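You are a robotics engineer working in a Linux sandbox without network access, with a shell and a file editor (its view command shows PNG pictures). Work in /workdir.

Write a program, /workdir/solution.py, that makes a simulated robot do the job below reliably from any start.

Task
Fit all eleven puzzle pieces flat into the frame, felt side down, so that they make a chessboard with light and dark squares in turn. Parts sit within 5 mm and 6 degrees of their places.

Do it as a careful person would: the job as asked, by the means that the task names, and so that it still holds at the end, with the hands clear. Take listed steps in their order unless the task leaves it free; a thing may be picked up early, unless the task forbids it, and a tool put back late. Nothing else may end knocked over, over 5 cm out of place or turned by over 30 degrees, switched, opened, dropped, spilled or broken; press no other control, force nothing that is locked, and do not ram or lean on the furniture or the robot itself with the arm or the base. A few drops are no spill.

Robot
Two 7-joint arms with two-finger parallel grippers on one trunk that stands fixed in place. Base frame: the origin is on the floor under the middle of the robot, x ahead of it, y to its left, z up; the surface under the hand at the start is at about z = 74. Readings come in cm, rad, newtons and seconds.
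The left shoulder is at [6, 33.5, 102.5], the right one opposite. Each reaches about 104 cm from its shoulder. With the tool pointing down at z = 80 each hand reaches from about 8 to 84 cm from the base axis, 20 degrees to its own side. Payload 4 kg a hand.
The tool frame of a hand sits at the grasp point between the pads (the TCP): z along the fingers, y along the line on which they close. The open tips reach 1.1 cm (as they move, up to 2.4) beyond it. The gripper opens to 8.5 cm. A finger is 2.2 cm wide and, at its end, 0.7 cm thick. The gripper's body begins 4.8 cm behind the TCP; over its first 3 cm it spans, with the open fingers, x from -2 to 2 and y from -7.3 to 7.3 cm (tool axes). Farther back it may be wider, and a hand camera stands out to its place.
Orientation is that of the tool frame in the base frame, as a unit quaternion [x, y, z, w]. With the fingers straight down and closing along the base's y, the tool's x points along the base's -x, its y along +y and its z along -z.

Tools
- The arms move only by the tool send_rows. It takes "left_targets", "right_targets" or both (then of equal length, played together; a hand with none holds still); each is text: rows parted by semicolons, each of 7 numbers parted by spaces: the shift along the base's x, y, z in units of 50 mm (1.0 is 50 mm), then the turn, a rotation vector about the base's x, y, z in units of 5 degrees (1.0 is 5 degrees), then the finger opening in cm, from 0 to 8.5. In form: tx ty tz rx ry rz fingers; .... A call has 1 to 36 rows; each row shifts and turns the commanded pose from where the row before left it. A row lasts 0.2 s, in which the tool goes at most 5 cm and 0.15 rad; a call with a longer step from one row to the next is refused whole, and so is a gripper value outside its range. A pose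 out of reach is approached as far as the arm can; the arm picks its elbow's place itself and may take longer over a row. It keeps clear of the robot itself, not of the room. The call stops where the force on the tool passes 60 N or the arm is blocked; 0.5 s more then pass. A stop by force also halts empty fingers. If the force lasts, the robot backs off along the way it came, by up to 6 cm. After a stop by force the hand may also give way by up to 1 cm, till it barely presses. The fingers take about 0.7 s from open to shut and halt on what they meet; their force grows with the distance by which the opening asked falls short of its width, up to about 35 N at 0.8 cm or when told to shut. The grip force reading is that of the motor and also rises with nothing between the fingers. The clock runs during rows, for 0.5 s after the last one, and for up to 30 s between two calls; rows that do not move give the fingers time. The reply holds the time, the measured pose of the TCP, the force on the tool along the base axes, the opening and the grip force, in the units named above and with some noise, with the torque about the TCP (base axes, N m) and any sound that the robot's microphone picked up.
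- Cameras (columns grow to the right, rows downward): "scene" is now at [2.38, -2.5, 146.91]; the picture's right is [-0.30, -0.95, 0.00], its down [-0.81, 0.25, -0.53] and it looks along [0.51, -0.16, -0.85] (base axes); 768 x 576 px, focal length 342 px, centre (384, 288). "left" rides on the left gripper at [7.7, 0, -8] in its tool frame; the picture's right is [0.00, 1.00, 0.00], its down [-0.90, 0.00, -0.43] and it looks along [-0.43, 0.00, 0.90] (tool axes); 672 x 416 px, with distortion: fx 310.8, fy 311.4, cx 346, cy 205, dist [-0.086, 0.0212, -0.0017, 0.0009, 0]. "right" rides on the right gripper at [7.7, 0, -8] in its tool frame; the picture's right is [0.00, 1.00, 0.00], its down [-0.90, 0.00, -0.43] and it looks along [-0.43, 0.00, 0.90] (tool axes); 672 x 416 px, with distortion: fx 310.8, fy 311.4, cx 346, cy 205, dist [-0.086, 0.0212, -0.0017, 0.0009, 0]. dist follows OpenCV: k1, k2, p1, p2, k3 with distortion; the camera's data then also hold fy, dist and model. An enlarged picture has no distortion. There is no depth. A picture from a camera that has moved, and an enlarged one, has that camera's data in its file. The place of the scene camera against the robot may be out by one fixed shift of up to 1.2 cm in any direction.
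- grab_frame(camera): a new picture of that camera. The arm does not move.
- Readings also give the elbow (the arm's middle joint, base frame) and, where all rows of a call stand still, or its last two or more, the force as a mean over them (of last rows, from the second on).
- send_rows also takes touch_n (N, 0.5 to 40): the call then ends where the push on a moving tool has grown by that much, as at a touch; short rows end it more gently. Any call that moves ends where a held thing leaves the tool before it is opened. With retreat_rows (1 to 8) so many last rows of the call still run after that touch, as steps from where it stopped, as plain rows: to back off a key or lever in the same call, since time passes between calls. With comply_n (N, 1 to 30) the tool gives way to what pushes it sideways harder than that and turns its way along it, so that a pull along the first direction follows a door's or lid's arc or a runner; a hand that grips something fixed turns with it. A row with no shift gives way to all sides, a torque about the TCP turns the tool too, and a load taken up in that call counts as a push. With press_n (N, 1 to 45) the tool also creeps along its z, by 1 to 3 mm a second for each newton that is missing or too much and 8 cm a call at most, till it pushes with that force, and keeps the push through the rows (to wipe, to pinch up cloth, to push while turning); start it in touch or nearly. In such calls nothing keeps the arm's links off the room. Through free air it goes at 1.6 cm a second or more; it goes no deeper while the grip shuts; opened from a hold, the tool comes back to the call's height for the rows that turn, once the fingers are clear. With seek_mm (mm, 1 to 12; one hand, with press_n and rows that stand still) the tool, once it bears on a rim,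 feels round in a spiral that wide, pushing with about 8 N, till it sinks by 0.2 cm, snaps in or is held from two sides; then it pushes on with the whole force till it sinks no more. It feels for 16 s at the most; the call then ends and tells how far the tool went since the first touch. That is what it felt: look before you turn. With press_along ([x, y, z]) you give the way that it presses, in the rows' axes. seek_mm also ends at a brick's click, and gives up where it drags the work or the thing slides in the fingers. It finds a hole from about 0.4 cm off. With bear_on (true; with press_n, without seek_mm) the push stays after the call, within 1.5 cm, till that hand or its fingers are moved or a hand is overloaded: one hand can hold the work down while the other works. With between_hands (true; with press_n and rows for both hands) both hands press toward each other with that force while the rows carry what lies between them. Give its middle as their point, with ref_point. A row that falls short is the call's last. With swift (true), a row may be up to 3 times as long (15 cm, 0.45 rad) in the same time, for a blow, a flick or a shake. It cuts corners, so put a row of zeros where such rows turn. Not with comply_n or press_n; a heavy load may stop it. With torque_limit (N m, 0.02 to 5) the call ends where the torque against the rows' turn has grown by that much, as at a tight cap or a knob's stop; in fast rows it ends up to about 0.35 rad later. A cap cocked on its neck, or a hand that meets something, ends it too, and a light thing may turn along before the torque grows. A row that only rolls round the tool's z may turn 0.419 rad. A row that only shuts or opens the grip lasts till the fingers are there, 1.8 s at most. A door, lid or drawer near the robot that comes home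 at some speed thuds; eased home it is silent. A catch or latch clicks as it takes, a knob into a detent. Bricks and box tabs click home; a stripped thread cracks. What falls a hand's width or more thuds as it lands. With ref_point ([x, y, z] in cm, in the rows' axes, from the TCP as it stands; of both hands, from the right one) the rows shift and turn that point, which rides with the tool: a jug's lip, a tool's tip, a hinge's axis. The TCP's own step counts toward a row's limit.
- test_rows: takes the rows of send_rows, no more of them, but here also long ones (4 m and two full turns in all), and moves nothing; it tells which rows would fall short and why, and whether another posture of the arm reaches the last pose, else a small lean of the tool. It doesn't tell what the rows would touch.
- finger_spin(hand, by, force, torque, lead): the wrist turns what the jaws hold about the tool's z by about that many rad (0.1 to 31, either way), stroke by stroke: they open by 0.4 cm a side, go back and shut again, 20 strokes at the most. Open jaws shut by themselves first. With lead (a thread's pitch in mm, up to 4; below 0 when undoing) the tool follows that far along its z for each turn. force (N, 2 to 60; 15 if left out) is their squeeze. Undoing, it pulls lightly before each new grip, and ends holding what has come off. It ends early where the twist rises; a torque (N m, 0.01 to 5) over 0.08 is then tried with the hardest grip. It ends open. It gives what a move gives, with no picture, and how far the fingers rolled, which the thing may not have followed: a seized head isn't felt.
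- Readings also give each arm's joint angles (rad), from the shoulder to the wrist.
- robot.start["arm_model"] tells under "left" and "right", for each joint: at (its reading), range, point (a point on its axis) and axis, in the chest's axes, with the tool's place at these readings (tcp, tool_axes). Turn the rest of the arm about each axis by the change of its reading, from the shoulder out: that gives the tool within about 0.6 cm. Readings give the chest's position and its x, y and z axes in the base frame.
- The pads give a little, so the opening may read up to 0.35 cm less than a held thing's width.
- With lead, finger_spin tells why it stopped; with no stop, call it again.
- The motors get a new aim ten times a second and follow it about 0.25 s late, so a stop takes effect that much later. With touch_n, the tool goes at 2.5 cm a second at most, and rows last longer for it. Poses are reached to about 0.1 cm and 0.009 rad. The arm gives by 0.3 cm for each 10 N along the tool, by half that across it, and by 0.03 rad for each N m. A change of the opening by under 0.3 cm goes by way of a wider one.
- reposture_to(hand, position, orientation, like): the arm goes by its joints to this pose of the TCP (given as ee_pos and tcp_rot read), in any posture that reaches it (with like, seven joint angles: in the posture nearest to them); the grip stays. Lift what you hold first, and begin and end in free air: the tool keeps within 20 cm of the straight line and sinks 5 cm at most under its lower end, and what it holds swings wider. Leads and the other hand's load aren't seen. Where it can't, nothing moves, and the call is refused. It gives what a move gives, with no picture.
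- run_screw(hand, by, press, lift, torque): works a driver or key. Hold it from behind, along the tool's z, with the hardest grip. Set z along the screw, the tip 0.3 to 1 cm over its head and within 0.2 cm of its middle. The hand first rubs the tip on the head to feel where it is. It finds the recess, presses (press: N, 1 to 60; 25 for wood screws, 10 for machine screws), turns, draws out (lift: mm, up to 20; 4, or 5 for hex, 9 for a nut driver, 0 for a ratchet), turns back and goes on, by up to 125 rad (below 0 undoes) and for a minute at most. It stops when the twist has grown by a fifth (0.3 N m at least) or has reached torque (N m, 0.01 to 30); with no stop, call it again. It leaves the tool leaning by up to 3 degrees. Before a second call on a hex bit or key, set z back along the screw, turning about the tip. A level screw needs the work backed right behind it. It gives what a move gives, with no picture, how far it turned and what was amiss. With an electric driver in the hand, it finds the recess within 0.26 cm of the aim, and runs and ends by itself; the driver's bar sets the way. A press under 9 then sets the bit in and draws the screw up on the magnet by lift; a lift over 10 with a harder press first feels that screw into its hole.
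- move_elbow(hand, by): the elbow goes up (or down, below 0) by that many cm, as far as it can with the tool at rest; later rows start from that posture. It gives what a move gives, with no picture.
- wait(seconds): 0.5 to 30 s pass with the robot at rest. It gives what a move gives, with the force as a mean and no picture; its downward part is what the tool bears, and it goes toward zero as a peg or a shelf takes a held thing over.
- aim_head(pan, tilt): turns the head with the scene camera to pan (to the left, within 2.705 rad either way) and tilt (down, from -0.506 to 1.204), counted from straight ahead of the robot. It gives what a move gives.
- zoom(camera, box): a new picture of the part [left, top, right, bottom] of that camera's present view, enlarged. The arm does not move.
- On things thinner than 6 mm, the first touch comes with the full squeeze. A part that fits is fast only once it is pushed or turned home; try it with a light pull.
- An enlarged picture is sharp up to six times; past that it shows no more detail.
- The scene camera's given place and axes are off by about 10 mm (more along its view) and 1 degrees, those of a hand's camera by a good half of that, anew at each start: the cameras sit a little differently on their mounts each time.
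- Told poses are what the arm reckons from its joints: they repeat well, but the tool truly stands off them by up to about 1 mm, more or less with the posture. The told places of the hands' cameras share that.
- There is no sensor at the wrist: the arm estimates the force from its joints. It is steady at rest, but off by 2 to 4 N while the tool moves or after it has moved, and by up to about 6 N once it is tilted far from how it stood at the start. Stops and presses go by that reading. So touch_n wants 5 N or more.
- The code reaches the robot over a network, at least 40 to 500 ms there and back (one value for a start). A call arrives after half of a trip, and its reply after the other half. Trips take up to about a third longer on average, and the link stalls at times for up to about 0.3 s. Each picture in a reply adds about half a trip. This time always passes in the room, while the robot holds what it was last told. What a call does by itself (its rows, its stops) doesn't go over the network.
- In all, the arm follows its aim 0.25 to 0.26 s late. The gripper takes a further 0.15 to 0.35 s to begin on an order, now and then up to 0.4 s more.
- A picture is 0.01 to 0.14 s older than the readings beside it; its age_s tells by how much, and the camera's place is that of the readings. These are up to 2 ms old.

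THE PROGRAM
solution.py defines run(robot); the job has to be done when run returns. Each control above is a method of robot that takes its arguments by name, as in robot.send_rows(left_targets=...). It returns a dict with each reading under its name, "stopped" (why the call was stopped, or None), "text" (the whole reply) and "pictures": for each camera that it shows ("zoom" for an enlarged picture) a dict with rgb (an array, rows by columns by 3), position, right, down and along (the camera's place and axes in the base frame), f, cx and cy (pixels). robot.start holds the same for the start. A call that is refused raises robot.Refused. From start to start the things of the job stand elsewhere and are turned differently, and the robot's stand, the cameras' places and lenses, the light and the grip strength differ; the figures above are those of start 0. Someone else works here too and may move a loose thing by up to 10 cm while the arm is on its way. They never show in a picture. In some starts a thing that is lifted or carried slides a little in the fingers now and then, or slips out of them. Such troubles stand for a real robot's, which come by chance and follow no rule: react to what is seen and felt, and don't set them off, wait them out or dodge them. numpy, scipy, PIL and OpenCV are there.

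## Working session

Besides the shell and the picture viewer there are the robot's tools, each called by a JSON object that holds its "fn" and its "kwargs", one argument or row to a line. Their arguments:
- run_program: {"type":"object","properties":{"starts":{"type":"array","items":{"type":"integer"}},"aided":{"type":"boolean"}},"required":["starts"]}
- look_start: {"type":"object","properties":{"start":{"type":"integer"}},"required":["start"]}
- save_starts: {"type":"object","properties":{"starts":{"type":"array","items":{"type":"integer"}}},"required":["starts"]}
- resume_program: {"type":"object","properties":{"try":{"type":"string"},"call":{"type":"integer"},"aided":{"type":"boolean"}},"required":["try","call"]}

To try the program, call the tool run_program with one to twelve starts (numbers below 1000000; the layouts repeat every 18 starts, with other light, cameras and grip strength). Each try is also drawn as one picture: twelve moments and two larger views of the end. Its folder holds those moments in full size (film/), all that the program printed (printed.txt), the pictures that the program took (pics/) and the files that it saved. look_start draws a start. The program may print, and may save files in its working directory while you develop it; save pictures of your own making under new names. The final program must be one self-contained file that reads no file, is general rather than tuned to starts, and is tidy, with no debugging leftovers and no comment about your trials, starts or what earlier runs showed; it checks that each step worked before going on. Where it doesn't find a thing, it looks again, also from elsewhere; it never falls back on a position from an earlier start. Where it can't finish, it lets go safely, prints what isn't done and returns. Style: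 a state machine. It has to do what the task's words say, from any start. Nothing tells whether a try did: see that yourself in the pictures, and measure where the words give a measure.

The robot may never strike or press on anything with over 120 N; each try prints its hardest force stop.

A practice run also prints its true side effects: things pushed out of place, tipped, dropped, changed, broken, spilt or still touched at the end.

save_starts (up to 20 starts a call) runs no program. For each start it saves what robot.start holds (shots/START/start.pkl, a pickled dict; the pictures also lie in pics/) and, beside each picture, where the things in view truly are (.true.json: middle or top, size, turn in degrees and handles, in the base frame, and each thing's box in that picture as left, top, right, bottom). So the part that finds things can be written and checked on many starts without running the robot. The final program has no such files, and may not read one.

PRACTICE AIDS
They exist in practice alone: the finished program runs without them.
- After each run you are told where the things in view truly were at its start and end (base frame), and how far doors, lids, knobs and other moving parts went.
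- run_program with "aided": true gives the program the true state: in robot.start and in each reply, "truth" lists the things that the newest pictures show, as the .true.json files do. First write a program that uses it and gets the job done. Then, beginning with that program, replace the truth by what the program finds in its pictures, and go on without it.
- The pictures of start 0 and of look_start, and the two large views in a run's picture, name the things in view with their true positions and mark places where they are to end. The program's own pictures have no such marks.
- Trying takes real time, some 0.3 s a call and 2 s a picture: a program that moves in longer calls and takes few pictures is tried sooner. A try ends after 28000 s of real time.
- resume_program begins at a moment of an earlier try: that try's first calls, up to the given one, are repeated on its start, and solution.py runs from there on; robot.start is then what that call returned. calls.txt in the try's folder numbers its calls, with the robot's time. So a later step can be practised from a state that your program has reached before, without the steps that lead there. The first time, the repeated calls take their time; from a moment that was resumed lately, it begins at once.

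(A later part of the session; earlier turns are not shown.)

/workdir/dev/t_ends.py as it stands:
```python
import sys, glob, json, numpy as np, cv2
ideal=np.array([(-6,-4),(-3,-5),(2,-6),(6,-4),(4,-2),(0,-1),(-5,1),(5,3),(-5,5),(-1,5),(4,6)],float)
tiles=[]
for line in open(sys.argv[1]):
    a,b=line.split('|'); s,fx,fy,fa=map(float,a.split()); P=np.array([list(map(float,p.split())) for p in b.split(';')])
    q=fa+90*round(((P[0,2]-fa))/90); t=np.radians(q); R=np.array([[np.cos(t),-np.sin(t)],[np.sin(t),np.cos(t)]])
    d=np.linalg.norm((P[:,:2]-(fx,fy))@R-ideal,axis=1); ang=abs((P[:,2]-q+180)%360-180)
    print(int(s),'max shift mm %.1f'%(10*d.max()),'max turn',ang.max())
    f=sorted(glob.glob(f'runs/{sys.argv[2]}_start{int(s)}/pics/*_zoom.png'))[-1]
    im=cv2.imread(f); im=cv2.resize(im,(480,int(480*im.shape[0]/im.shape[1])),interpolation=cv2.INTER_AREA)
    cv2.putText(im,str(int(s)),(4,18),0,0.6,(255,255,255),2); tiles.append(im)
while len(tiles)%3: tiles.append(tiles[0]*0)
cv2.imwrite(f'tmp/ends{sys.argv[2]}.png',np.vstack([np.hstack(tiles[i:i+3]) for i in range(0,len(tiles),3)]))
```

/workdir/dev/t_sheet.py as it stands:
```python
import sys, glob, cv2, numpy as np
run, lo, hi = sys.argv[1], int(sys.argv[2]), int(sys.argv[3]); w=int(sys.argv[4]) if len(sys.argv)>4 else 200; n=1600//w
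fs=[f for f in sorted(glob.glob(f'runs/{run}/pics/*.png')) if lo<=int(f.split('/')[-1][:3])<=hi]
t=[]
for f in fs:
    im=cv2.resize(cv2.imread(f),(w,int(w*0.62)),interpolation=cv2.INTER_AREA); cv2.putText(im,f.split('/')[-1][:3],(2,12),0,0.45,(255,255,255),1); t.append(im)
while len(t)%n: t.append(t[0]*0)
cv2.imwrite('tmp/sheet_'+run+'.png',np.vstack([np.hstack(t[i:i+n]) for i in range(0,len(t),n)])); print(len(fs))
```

View /workdir/tmp/ends030.png

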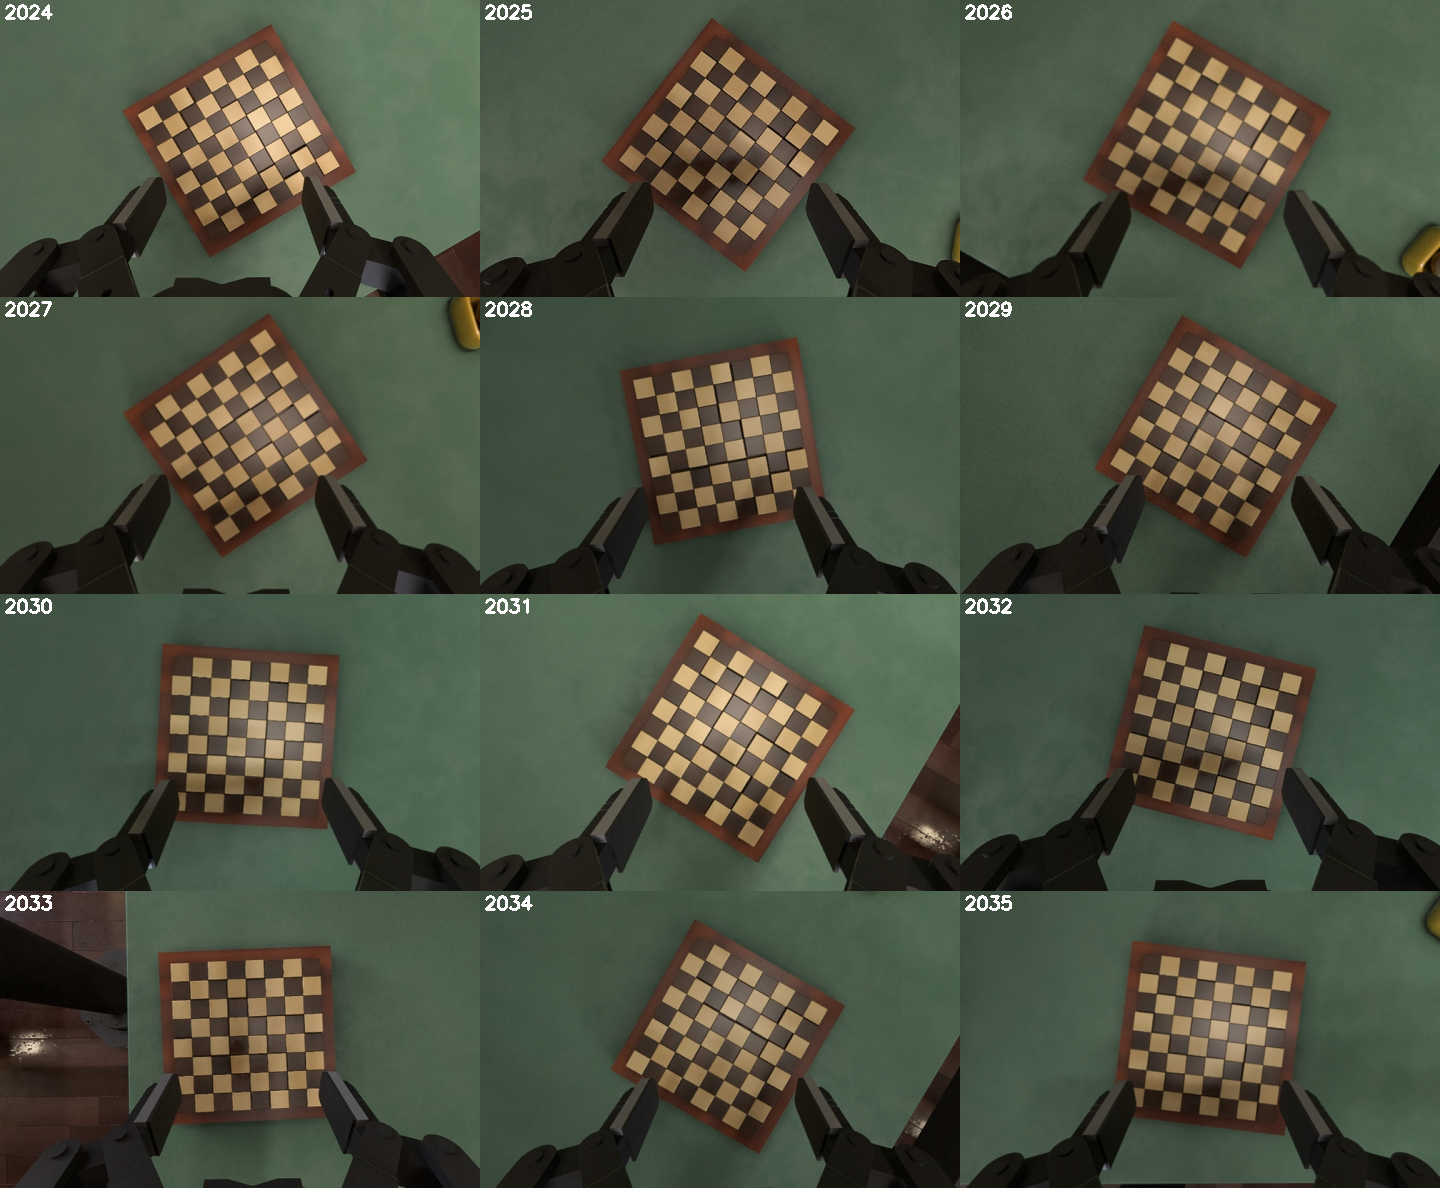

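{"fn": "run_program", "kwargs": {
  "starts": [2036,2037,2038,2039,2040,2041]
}}

```text
start 2036: the program ran to its end; ended at 616 s after 408 calls; force stops 0; side effects: none; picture: runs/031_start2036/film.png
truly, at the start (base frame, cm): puzzle frame middle [68.6, 0.2, 74.8], turned 166.0 degrees; puzzle piece middle [46.9, -28.0, 74.9], turned 173.0 degrees; puzzle piece middle [34.4, -47.8, 74.9], turned 17.0 degrees; puzzle piece middle [46.8, -18.1, 74.9], turned -36.0 degrees; puzzle piece middle [43.4, 0.4, 74.9], turned -88.0 degrees; puzzle piece middle [44.9, -55.9, 74.9], turned -111.0 degrees; puzzle piece middle [69.6, 20.8, 74.9], turned 115.0 degrees; puzzle piece middle [33.0, -2.5, 74.9], turned 10.0 degrees; puzzle piece middle [34.4, -32.2, 74.9], turned -46.0 degrees; puzzle piece middle [43.1, 20.0, 74.9], turned -70.0 degrees; puzzle piece middle [36.7, -13.3, 74.9], turned -41.0 degrees; puzzle piece middle [29.7, 21.2, 74.9], turned 91.0 degrees; trackball ball middle [61.8, -48.8, 76.5], turned -153.0 degrees; small dish middle [61.8, -48.8, 75.1], turned -61.0 degrees
truly, at the end (base frame, cm): puzzle frame middle [68.5, 0.2, 74.8], turned 166.0 degrees; puzzle piece middle [75.4, 2.7, 75.7], turned 166.0 degrees; puzzle piece middle [72.8, 4.3, 75.7], turned 166.0 degrees; puzzle piece middle [68.0, 6.6, 75.7], turned 166.0 degrees; puzzle piece middle [63.7, 5.6, 75.7], turned 165.0 degrees; puzzle piece middle [65.1, 3.0, 75.7], turned 167.0 degrees; puzzle piece middle [68.8, 1.2, 75.7], turned 166.0 degrees; puzzle piece middle [73.1, -2.0, 75.7], turned 165.0 degrees; puzzle piece middle [62.9, -1.6, 75.7], turned 166.0 degrees; puzzle piece middle [72.2, -5.9, 75.7], turned 166.0 degrees; puzzle piece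 middle [68.3, -4.9, 75.7], turned 167.0 degrees; puzzle piece middle [63.2, -4.7, 75.7], turned 166.0 degrees; new gear middle [44.7, -66.0, 76.0], turned -90.0 degrees; trackball ball middle [61.8, -48.8, 76.5], turned -153.0 degrees; gear cover middle [34.7, -70.0, 75.3], turned -90.0 degrees; gear holder middle [44.7, -70.0, 75.0], turned -90.0 degrees
All eleven pieces lie in the frame.

start 2037: the program ran to its end; ended at 557 s after 389 calls; force stops 0; side effects: none; picture: runs/031_start2037/film.png
truly, at the start (base frame, cm): puzzle frame middle [53.3, -11.2, 74.8], turned -94.0 degrees; puzzle piece middle [50.9, -25.6, 74.9], turned 82.0 degrees; puzzle piece middle [44.8, -47.4, 74.9], turned -89.0 degrees; puzzle piece middle [66.9, -28.8, 74.9], turned 106.0 degrees; puzzle piece middle [49.0, 24.0, 74.9], turned -14.0 degrees; puzzle piece middle [35.4, -27.3, 74.9], turned 2.0 degrees; puzzle piece middle [36.4, -16.8, 74.9], turned 30.0 degrees; puzzle piece middle [70.7, 29.5, 74.9], turned -74.0 degrees; puzzle piece middle [47.8, -34.5, 74.9], turned 160.0 degrees; puzzle piece middle [38.2, 28.4, 74.9], turned -108.0 degrees; puzzle piece middle [38.4, 4.4, 74.9], turned -88.0 degrees; puzzle piece middle [59.6, 7.2, 74.9], turned -30.0 degrees; trackball ball middle [60.0, -44.4, 76.5], turned 154.0 degrees; small dish middle [60.0, -44.4, 75.1], turned -114.0 degrees; new gear middle [49.7, -61.0, 76.0], turned -90.0 degrees
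truly, at the end (base frame, cm): puzzle frame middle [53.3, -11.2, 74.8], turned -94.0 degrees; puzzle piece middle [56.9, -17.6, 75.7], turned 86.0 degrees; puzzle piece middle [58.2, -14.6, 75.7], turned 86.0 degrees; puzzle piece middle [59.5, -9.7, 75.7], turned 87.0 degrees; puzzle piece middle [57.6, -5.5, 75.7], turned 87.0 degrees; puzzle piece middle [55.4, -7.3, 75.7], turned 85.0 degrees; puzzle piece middle [54.4, -11.2, 75.7], turned 86.0 degrees; puzzle piece middle [52.0, -16.1, 75.7], turned 85.0 degrees; puzzle piece middle [50.5, -6.0, 75.7], turned 86.0 degrees; puzzle piece middle [47.9, -15.9, 75.7], turned 86.0 degrees; puzzle piece middle [48.3, -11.8, 75.7], turned 86.0 degrees; puzzle piece middle [47.5, -6.8, 75.7], turned 86.0 degrees; new gear middle [49.7, -61.0, 76.0], turned -90.0 degrees; gear cover middle [39.7, -65.0, 75.3], turned -90.0 degrees; trackball ball middle [60.0, -44.4, 76.5], turned 154.0 degrees; gear holder middle [49.7, -65.0, 75.0], turned -90.0 degrees
All eleven pieces lie in the frame.

start 2038: the program ran to its end; ended at 569 s after 382 calls; force stops 0; side effects: none; picture: runs/031_start2038/film.png
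truly, at the start (base frame, cm): puzzle frame middle [49.4, -3.2, 74.8], turned -82.0 degrees; puzzle piece middle [47.5, -19.5, 74.9], turned -99.0 degrees; puzzle piece middle [50.5, -43.2, 74.9], turned -158.0 degrees; puzzle piece middle [40.4, -28.1, 74.9], turned 1.0 degrees; puzzle piece middle [33.5, 25.2, 74.9], turned 28.0 degrees; puzzle piece middle [31.2, -41.5, 74.9], turned -53.0 degrees; puzzle piece middle [68.7, 27.9, 74.9], turned -127.0 degrees; puzzle piece middle [43.2, 29.7, 74.9], turned 45.0 degrees; puzzle piece middle [66.7, -20.9, 74.9], turned -102.0 degrees; puzzle piece middle [38.5, 13.3, 74.9], turned -67.0 degrees; puzzle piece middle [30.5, 4.2, 74.9], turned 175.0 degrees; puzzle piece middle [63.4, 17.4, 74.9], turned 22.0 degrees; trackball ball middle [63.4, -33.5, 76.5], turned 167.0 degrees; small dish middle [63.4, -33.5, 75.1], turned -101.0 degrees
truly, at the end (base frame, cm): puzzle frame middle [49.4, -3.2, 74.8], turned -82.0 degrees; puzzle piece middle [43.9, -7.8, 75.7], turned 7.0 degrees; puzzle piece middle [47.0, -8.5, 75.7], turned 7.0 degrees; puzzle piece middle [52.2, -8.9, 75.7], turned 7.0 degrees; puzzle piece middle [56.0, -6.3, 75.7], turned 8.0 degrees; puzzle piece middle [53.7, -4.5, 75.7], turned 7.0 degrees; puzzle piece middle [49.6, -4.1, 75.7], turned 8.0 degrees; puzzle piece middle [44.3, -2.7, 75.7], turned 8.0 degrees; puzzle piece middle [54.0, 0.6, 75.7], turned 8.0 degrees; puzzle piece middle [43.8, 1.2, 75.7], turned 8.0 degrees; puzzle piece middle [47.9, 1.7, 75.7], turned 8.0 degrees; puzzle piece middle [52.6, 3.4, 75.7], turned 8.0 degrees; new gear middle [44.7, -56.0, 76.0], turned -90.0 degrees; gear cover middle [34.7, -60.0, 75.3], turned -90.0 degrees; output gear middle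 [44.7, -64.0, 76.9], turned -90.0 degrees; gear holder middle [44.7, -60.0, 75.0], turned -90.0 degrees
All eleven pieces lie in the frame.

start 2039: the program ran to its end; ended at 664 s after 422 calls; force stops 0; side effects: none; picture: runs/031_start2039/film.png
truly, at the start (base frame, cm): puzzle frame middle [69.6, -0.2, 74.8], turned 3.0 degrees; puzzle piece middle [61.4, -15.7, 74.9], turned -72.0 degrees; puzzle piece middle [56.9, -39.8, 74.9], turned 61.0 degrees; puzzle piece middle [82.0, -21.2, 74.9], turned 68.0 degrees; puzzle piece middle [74.0, 17.9, 74.9], turned 32.0 degrees; puzzle piece middle [55.5, -28.8, 74.9], turned -94.0 degrees; puzzle piece middle [47.7, 35.8, 74.9], turned -138.0 degrees; puzzle piece middle [61.8, 20.6, 74.9], turned -90.0 degrees; puzzle piece middle [47.9, 4.6, 74.9], turned 61.0 degrees; puzzle piece middle [58.1, 30.7, 74.9], turned -62.0 degrees; puzzle piece middle [50.6, -6.3, 74.9], turned -125.0 degrees; puzzle piece middle [48.4, 18.3, 74.9], turned 97.0 degrees
truly, at the end (base frame, cm): puzzle frame middle [69.6, -0.2, 74.8], turned 3.0 degrees; puzzle piece middle [75.5, 4.1, 75.7], turned -177.0 degrees; puzzle piece middle [72.4, 5.0, 75.7], turned -177.0 degrees; puzzle piece middle [67.3, 5.7, 75.7], turned -177.0 degrees; puzzle piece middle [63.4, 3.5, 75.7], turned -177.0 degrees; puzzle piece middle [65.6, 1.6, 75.7], turned -177.0 degrees; puzzle piece middle [69.6, 0.8, 75.7], turned -177.0 degrees; puzzle piece middle [74.7, -1.0, 75.7], turned -177.0 degrees; puzzle piece middle [64.8, -3.5, 75.7], turned -178.0 degrees; puzzle piece middle [74.9, -5.0, 75.7], turned -177.0 degrees; puzzle piece middle [70.9, -5.2, 75.7], turned -177.0 degrees; puzzle piece middle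 [66.0, -6.5, 75.7], turned -177.0 degrees; gear cover middle [49.7, -60.0, 75.3], turned -90.0 degrees; new gear middle [59.7, -56.0, 76.0], turned -90.0 degrees; output gear middle [59.7, -64.0, 76.9], turned -90.0 degrees; gear holder middle [59.7, -60.0, 75.0], turned -90.0 degrees
Piece LDL/DL./L.. slipped in the fingers or out of them.
All eleven pieces lie in the frame.

start 2040: the program ran to its end; ended at 568 s after 424 calls; force stops 0; side effects: none; picture: runs/031_start2040/film.png
truly, at the start (base frame, cm): puzzle frame middle [77.7, -5.5, 74.8], turned -101.0 degrees; puzzle piece middle [59.4, -11.1, 74.9], turned -149.0 degrees; puzzle piece middle [56.3, -22.4, 74.9], turned -33.0 degrees; puzzle piece middle [63.4, -41.2, 74.9], turned 9.0 degrees; puzzle piece middle [79.3, 22.0, 74.9], turned 106.0 degrees; puzzle piece middle [71.9, -26.0, 74.9], turned 103.0 degrees; puzzle piece middle [51.1, 9.4, 74.9], turned 97.0 degrees; puzzle piece middle [57.5, 29.2, 74.9], turned -81.0 degrees; puzzle piece middle [54.3, -1.2, 74.9], turned 14.0 degrees; puzzle piece middle [67.3, 34.3, 74.9], turned -41.0 degrees; puzzle piece middle [55.1, 18.0, 74.9], turned 4.0 degrees; puzzle piece middle [64.2, 12.2, 74.9], turned -60.0 degrees
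truly, at the end (base frame, cm): puzzle frame middle [77.7, -5.5, 74.8], turned -101.0 degrees; puzzle piece middle [71.0, -8.3, 75.7], turned -11.0 degrees; puzzle piece middle [73.7, -9.8, 75.7], turned -11.0 degrees; puzzle piece middle [78.6, -11.9, 75.7], turned -11.0 degrees; puzzle piece middle [82.9, -10.6, 75.7], turned -11.0 degrees; puzzle piece middle [81.3, -8.3, 75.7], turned -11.0 degrees; puzzle piece middle [77.5, -6.5, 75.7], turned -12.0 degrees; puzzle piece middle [72.9, -3.6, 75.7], turned -11.0 degrees; puzzle piece middle [83.3, -3.6, 75.7], turned -11.0 degrees; puzzle piece middle [73.7, 0.4, 75.7], turned -11.0 degrees; puzzle piece middle [77.7, -0.4, 75.7], turned -11.0 degrees; puzzle piece middle [82.8, -0.4, 75.7], turned -11.0 degrees; gear cover middle [54.7, -60.0, 75.3], turned -90.0 degrees; new gear middle [64.7, -56.0, 76.0], turned -90.0 degrees; output gear middle [64.7, -64.0, 76.9], turned -90.0 degrees; gear holder middle [64.7, -60.0, 75.0], turned -90.0 degrees
All eleven pieces lie in the frame.

start 2041: the program ran to its end; ended at 633 s after 390 calls; force stops 0; side effects: none; picture: runs/031_start2041/film.png
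truly, at the start (base frame, cm): puzzle frame middle [54.7, 0.8, 74.8], turned -176.0 degrees; puzzle piece middle [64.4, -34.0, 74.9], turned 32.0 degrees; puzzle piece middle [51.0, -47.5, 74.9], turned 56.0 degrees; puzzle piece middle [49.6, -28.7, 74.9], turned -108.0 degrees; puzzle piece middle [74.5, -11.9, 74.9], turned 36.0 degrees; puzzle piece middle [51.5, -18.7, 74.9], turned 94.0 degrees; puzzle piece middle [49.8, 25.8, 74.9], turned -20.0 degrees; puzzle piece middle [57.8, 33.6, 74.9], turned 96.0 degrees; puzzle piece middle [62.3, -18.2, 74.9], turned -20.0 degrees; puzzle piece middle [76.2, 25.3, 74.9], turned -22.0 degrees; puzzle piece middle [66.6, 19.2, 74.9], turned 117.0 degrees; puzzle piece middle [81.4, 4.7, 74.9], turned -34.0 degrees; trackball ball middle [79.0, -43.1, 76.5], turned 158.0 degrees
truly, at the end (base frame, cm): puzzle frame middle [54.7, 0.8, 74.8], turned -176.0 degrees; puzzle piece middle [50.3, 6.6, 75.7], turned -86.0 degrees; puzzle piece middle [49.5, 3.5, 75.7], turned -86.0 degrees; puzzle piece middle [48.8, -1.7, 75.7], turned -85.0 degrees; puzzle piece middle [51.2, -5.5, 75.7], turned -86.0 degrees; puzzle piece middle [53.0, -3.4, 75.7], turned -86.0 degrees; puzzle piece middle [53.8, 0.7, 75.7], turned -86.0 degrees; puzzle piece middle [55.4, 5.9, 75.7], turned -86.0 degrees; puzzle piece middle [58.2, -4.0, 75.7], turned -86.0 degrees; puzzle piece middle [59.3, 6.2, 75.7], turned -86.0 degrees; puzzle piece middle [59.7, 2.1, 75.7], turned -85.0 degrees; puzzle piece middle [61.1, -2.7, 75.7], turned -86.0 degrees; gear cover middle [49.7, -65.0, 75.3], turned -90.0 degrees; new gear middle [59.7, -61.0, 76.0], turned -90.0 degrees; gear holder middle [59.7, -65.0, 75.0], turned -90.0 degrees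; output gear middle [59.7, -69.0, 76.9], turned -90.0 degrees
All eleven pieces lie in the frame.
```

```bash
cd /workdir; python dev/t_sheet.py 030_start2032 70 300 200; python dev/t_sheet.py 030_start2034 70 200 200; python dev/t_sheet.py 030_start2035 270 380 200; python - <<'E'
import cv2,numpy as np
ims=[cv2.imread(f'/workdir/tmp/sheet_030_start{n}.png') for n in (2032,2034,2035)]
bar=np.full((8,1600,3),255,np.uint8)
cv2.imwrite('/workdir/tmp/slips030.png',np.vstack([ims[0],bar,ims[1],bar,ims[2]]))
E
```

```text
36
24
16
```

View /workdir/tmp/slips030.png

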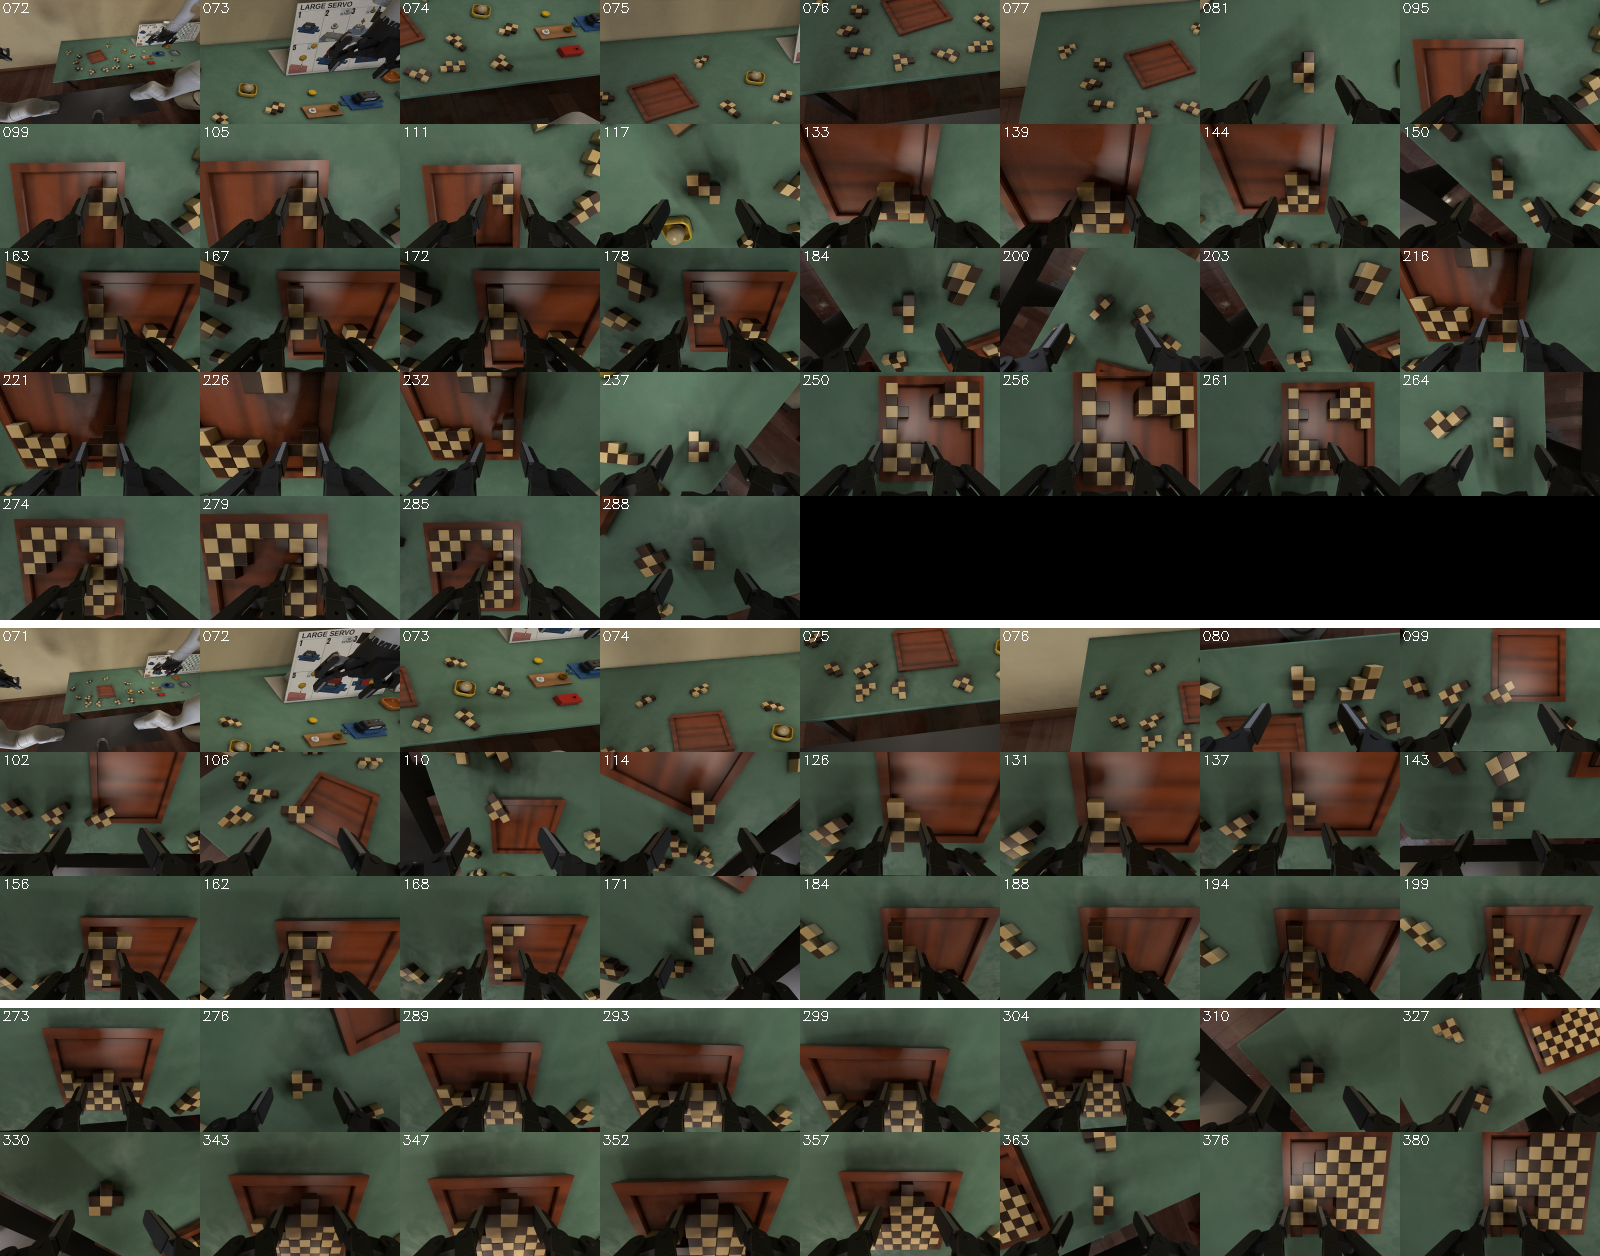

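```bash
cd /workdir; cat > tmp/ends031.txt <<'E'
2036 68.5 0.2 166 | 75.4 2.7 166; 72.8 4.3 166; 68.0 6.6 166; 63.7 5.6 165; 65.1 3.0 167; 68.8 1.2 166; 73.1 -2.0 165; 62.9 -1.6 166; 72.2 -5.9 166; 68.3 -4.9 167; 63.2 -4.7 166
2037 53.3 -11.2 -94 | 56.9 -17.6 86; 58.2 -14.6 86; 59.5 -9.7 87; 57.6 -5.5 87; 55.4 -7.3 85; 54.4 -11.2 86; 52.0 -16.1 85; 50.5 -6.0 86; 47.9 -15.9 86; 48.3 -11.8 86; 47.5 -6.8 86
2038 49.4 -3.2 -82 | 43.9 -7.8 7; 47.0 -8.5 7; 52.2 -8.9 7; 56.0 -6.3 8; 53.7 -4.5 7; 49.6 -4.1 8; 44.3 -2.7 8; 54.0 0.6 8; 43.8 1.2 8; 47.9 1.7 8; 52.6 3.4 8
2039 69.6 -0.2 3 | 75.5 4.1 -177; 72.4 5.0 -177; 67.3 5.7 -177; 63.4 3.5 -177; 65.6 1.6 -177; 69.6 0.8 -177; 74.7 -1.0 -177; 64.8 -3.5 -178; 74.9 -5.0 -177; 70.9 -5.2 -177; 66.0 -6.5 -177
2040 77.7 -5.5 -101 | 71.0 -8.3 -11; 73.7 -9.8 -11; 78.6 -11.9 -11; 82.9 -10.6 -11; 81.3 -8.3 -11; 77.5 -6.5 -12; 72.9 -3.6 -11; 83.3 -3.6 -11; 73.7 0.4 -11; 77.7 -0.4 -11; 82.8 -0.4 -11
2041 54.7 0.8 -176 | 50.3 6.6 -86; 49.5 3.5 -86; 48.8 -1.7 -85; 51.2 -5.5 -86; 53.0 -3.4 -86; 53.8 0.7 -86; 55.4 5.9 -86; 58.2 -4.0 -86; 59.3 6.2 -86; 59.7 2.1 -85; 61.1 -2.7 -86
E
python dev/t_ends.py tmp/ends031.txt 031; python dev/t_sheet.py 031_start2039 78 999 160; python - <<'E'
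import cv2,numpy as np
a=cv2.imread('/workdir/tmp/ends031.png'); b=cv2.imread('/workdir/tmp/sheet_031_start2039.png')
a=cv2.resize(a,(1600,int(a.shape[0]*1600/a.shape[1])))
cv2.imwrite('/workdir/tmp/last031.png',np.vstack([a,np.full((8,1600,3),255,np.uint8),b]))
E
md5sum solution.py runs/03[01]_start20*/solution.py | cut -c1-32 | sort | uniq -c; grep -c -i -E "dev_log|pickle|truth|open\(" solution.py
```

```text
2036 max shift mm 1.8 max turn 1.0
2037 max shift mm 1.8 max turn 1.0
2038 max shift mm 2.3 max turn 1.0
2039 max shift mm 1.3 max turn 1.0
2040 max shift mm 1.5 max turn 1.0
2041 max shift mm 1.6 max turn 1.0
59
     19 1f8844e5789db84e4e4ef30232e0fad2
0
```

View /workdir/tmp/last031.png

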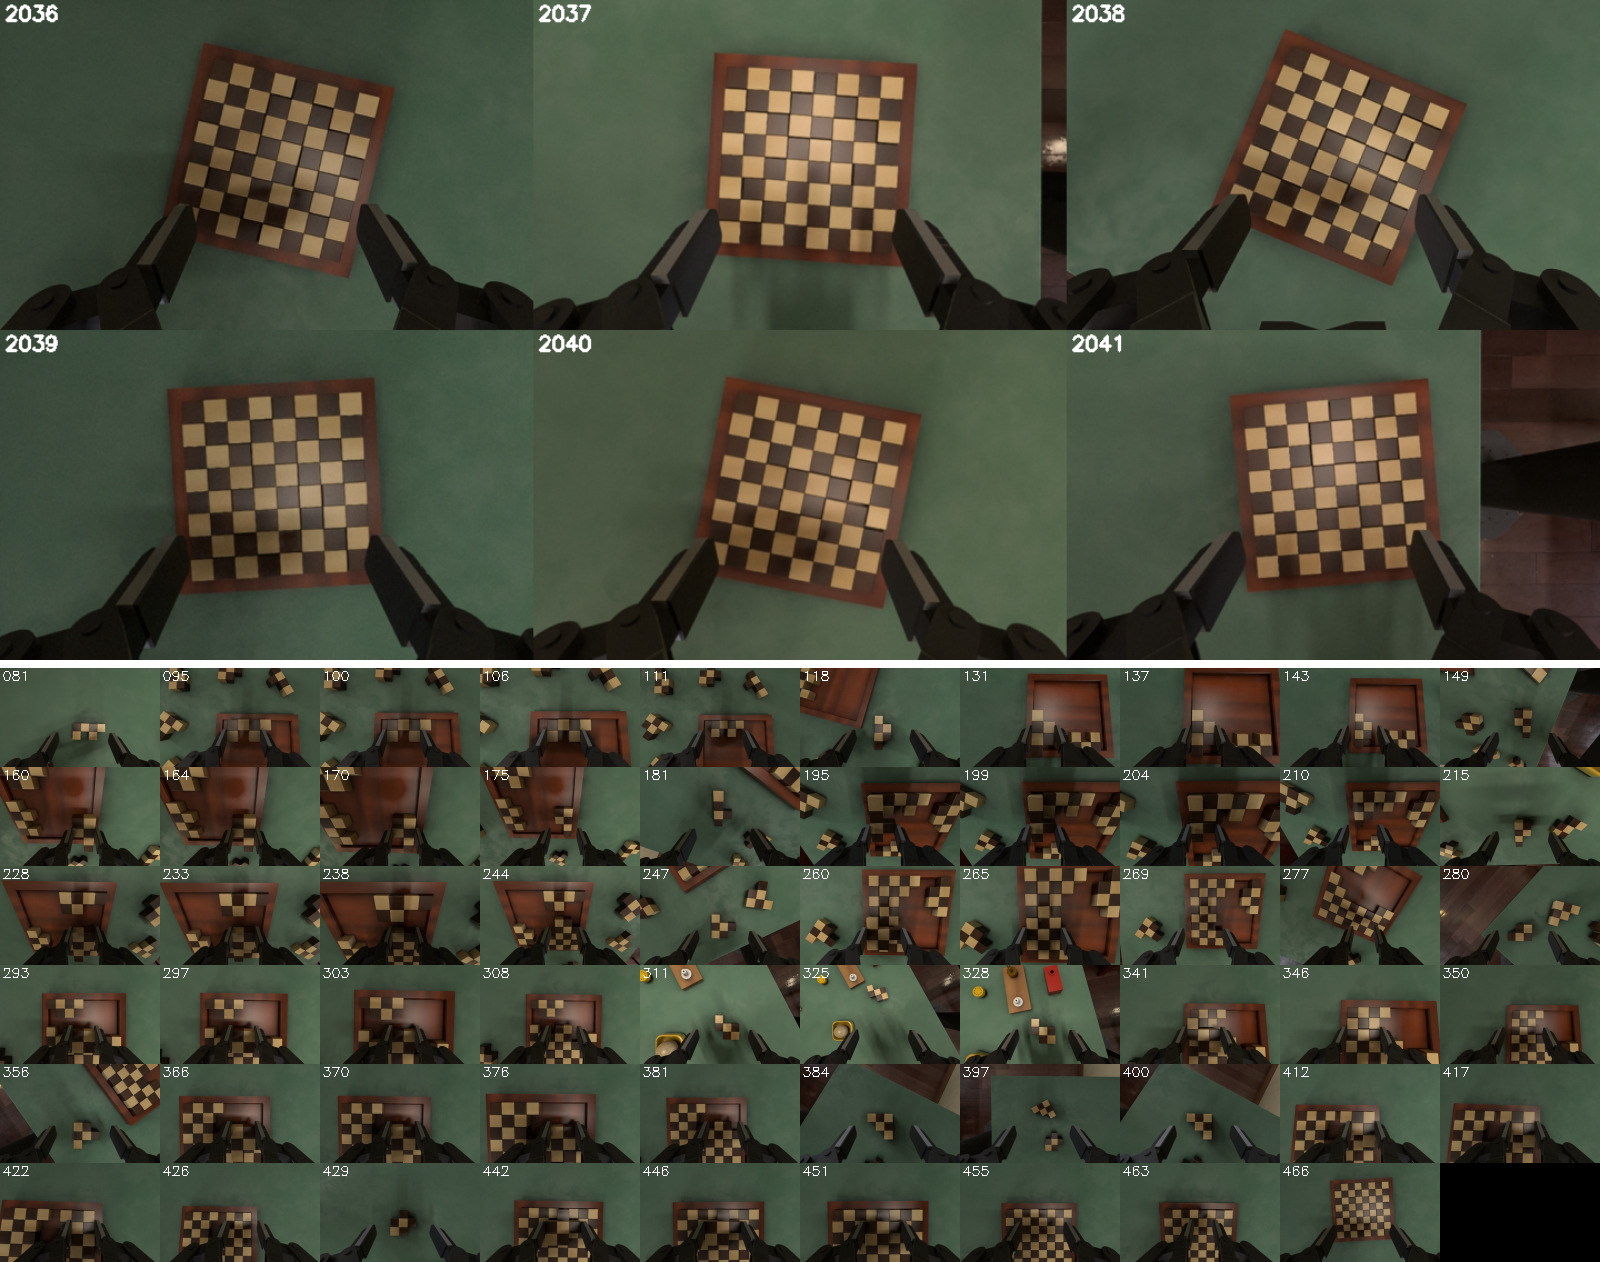

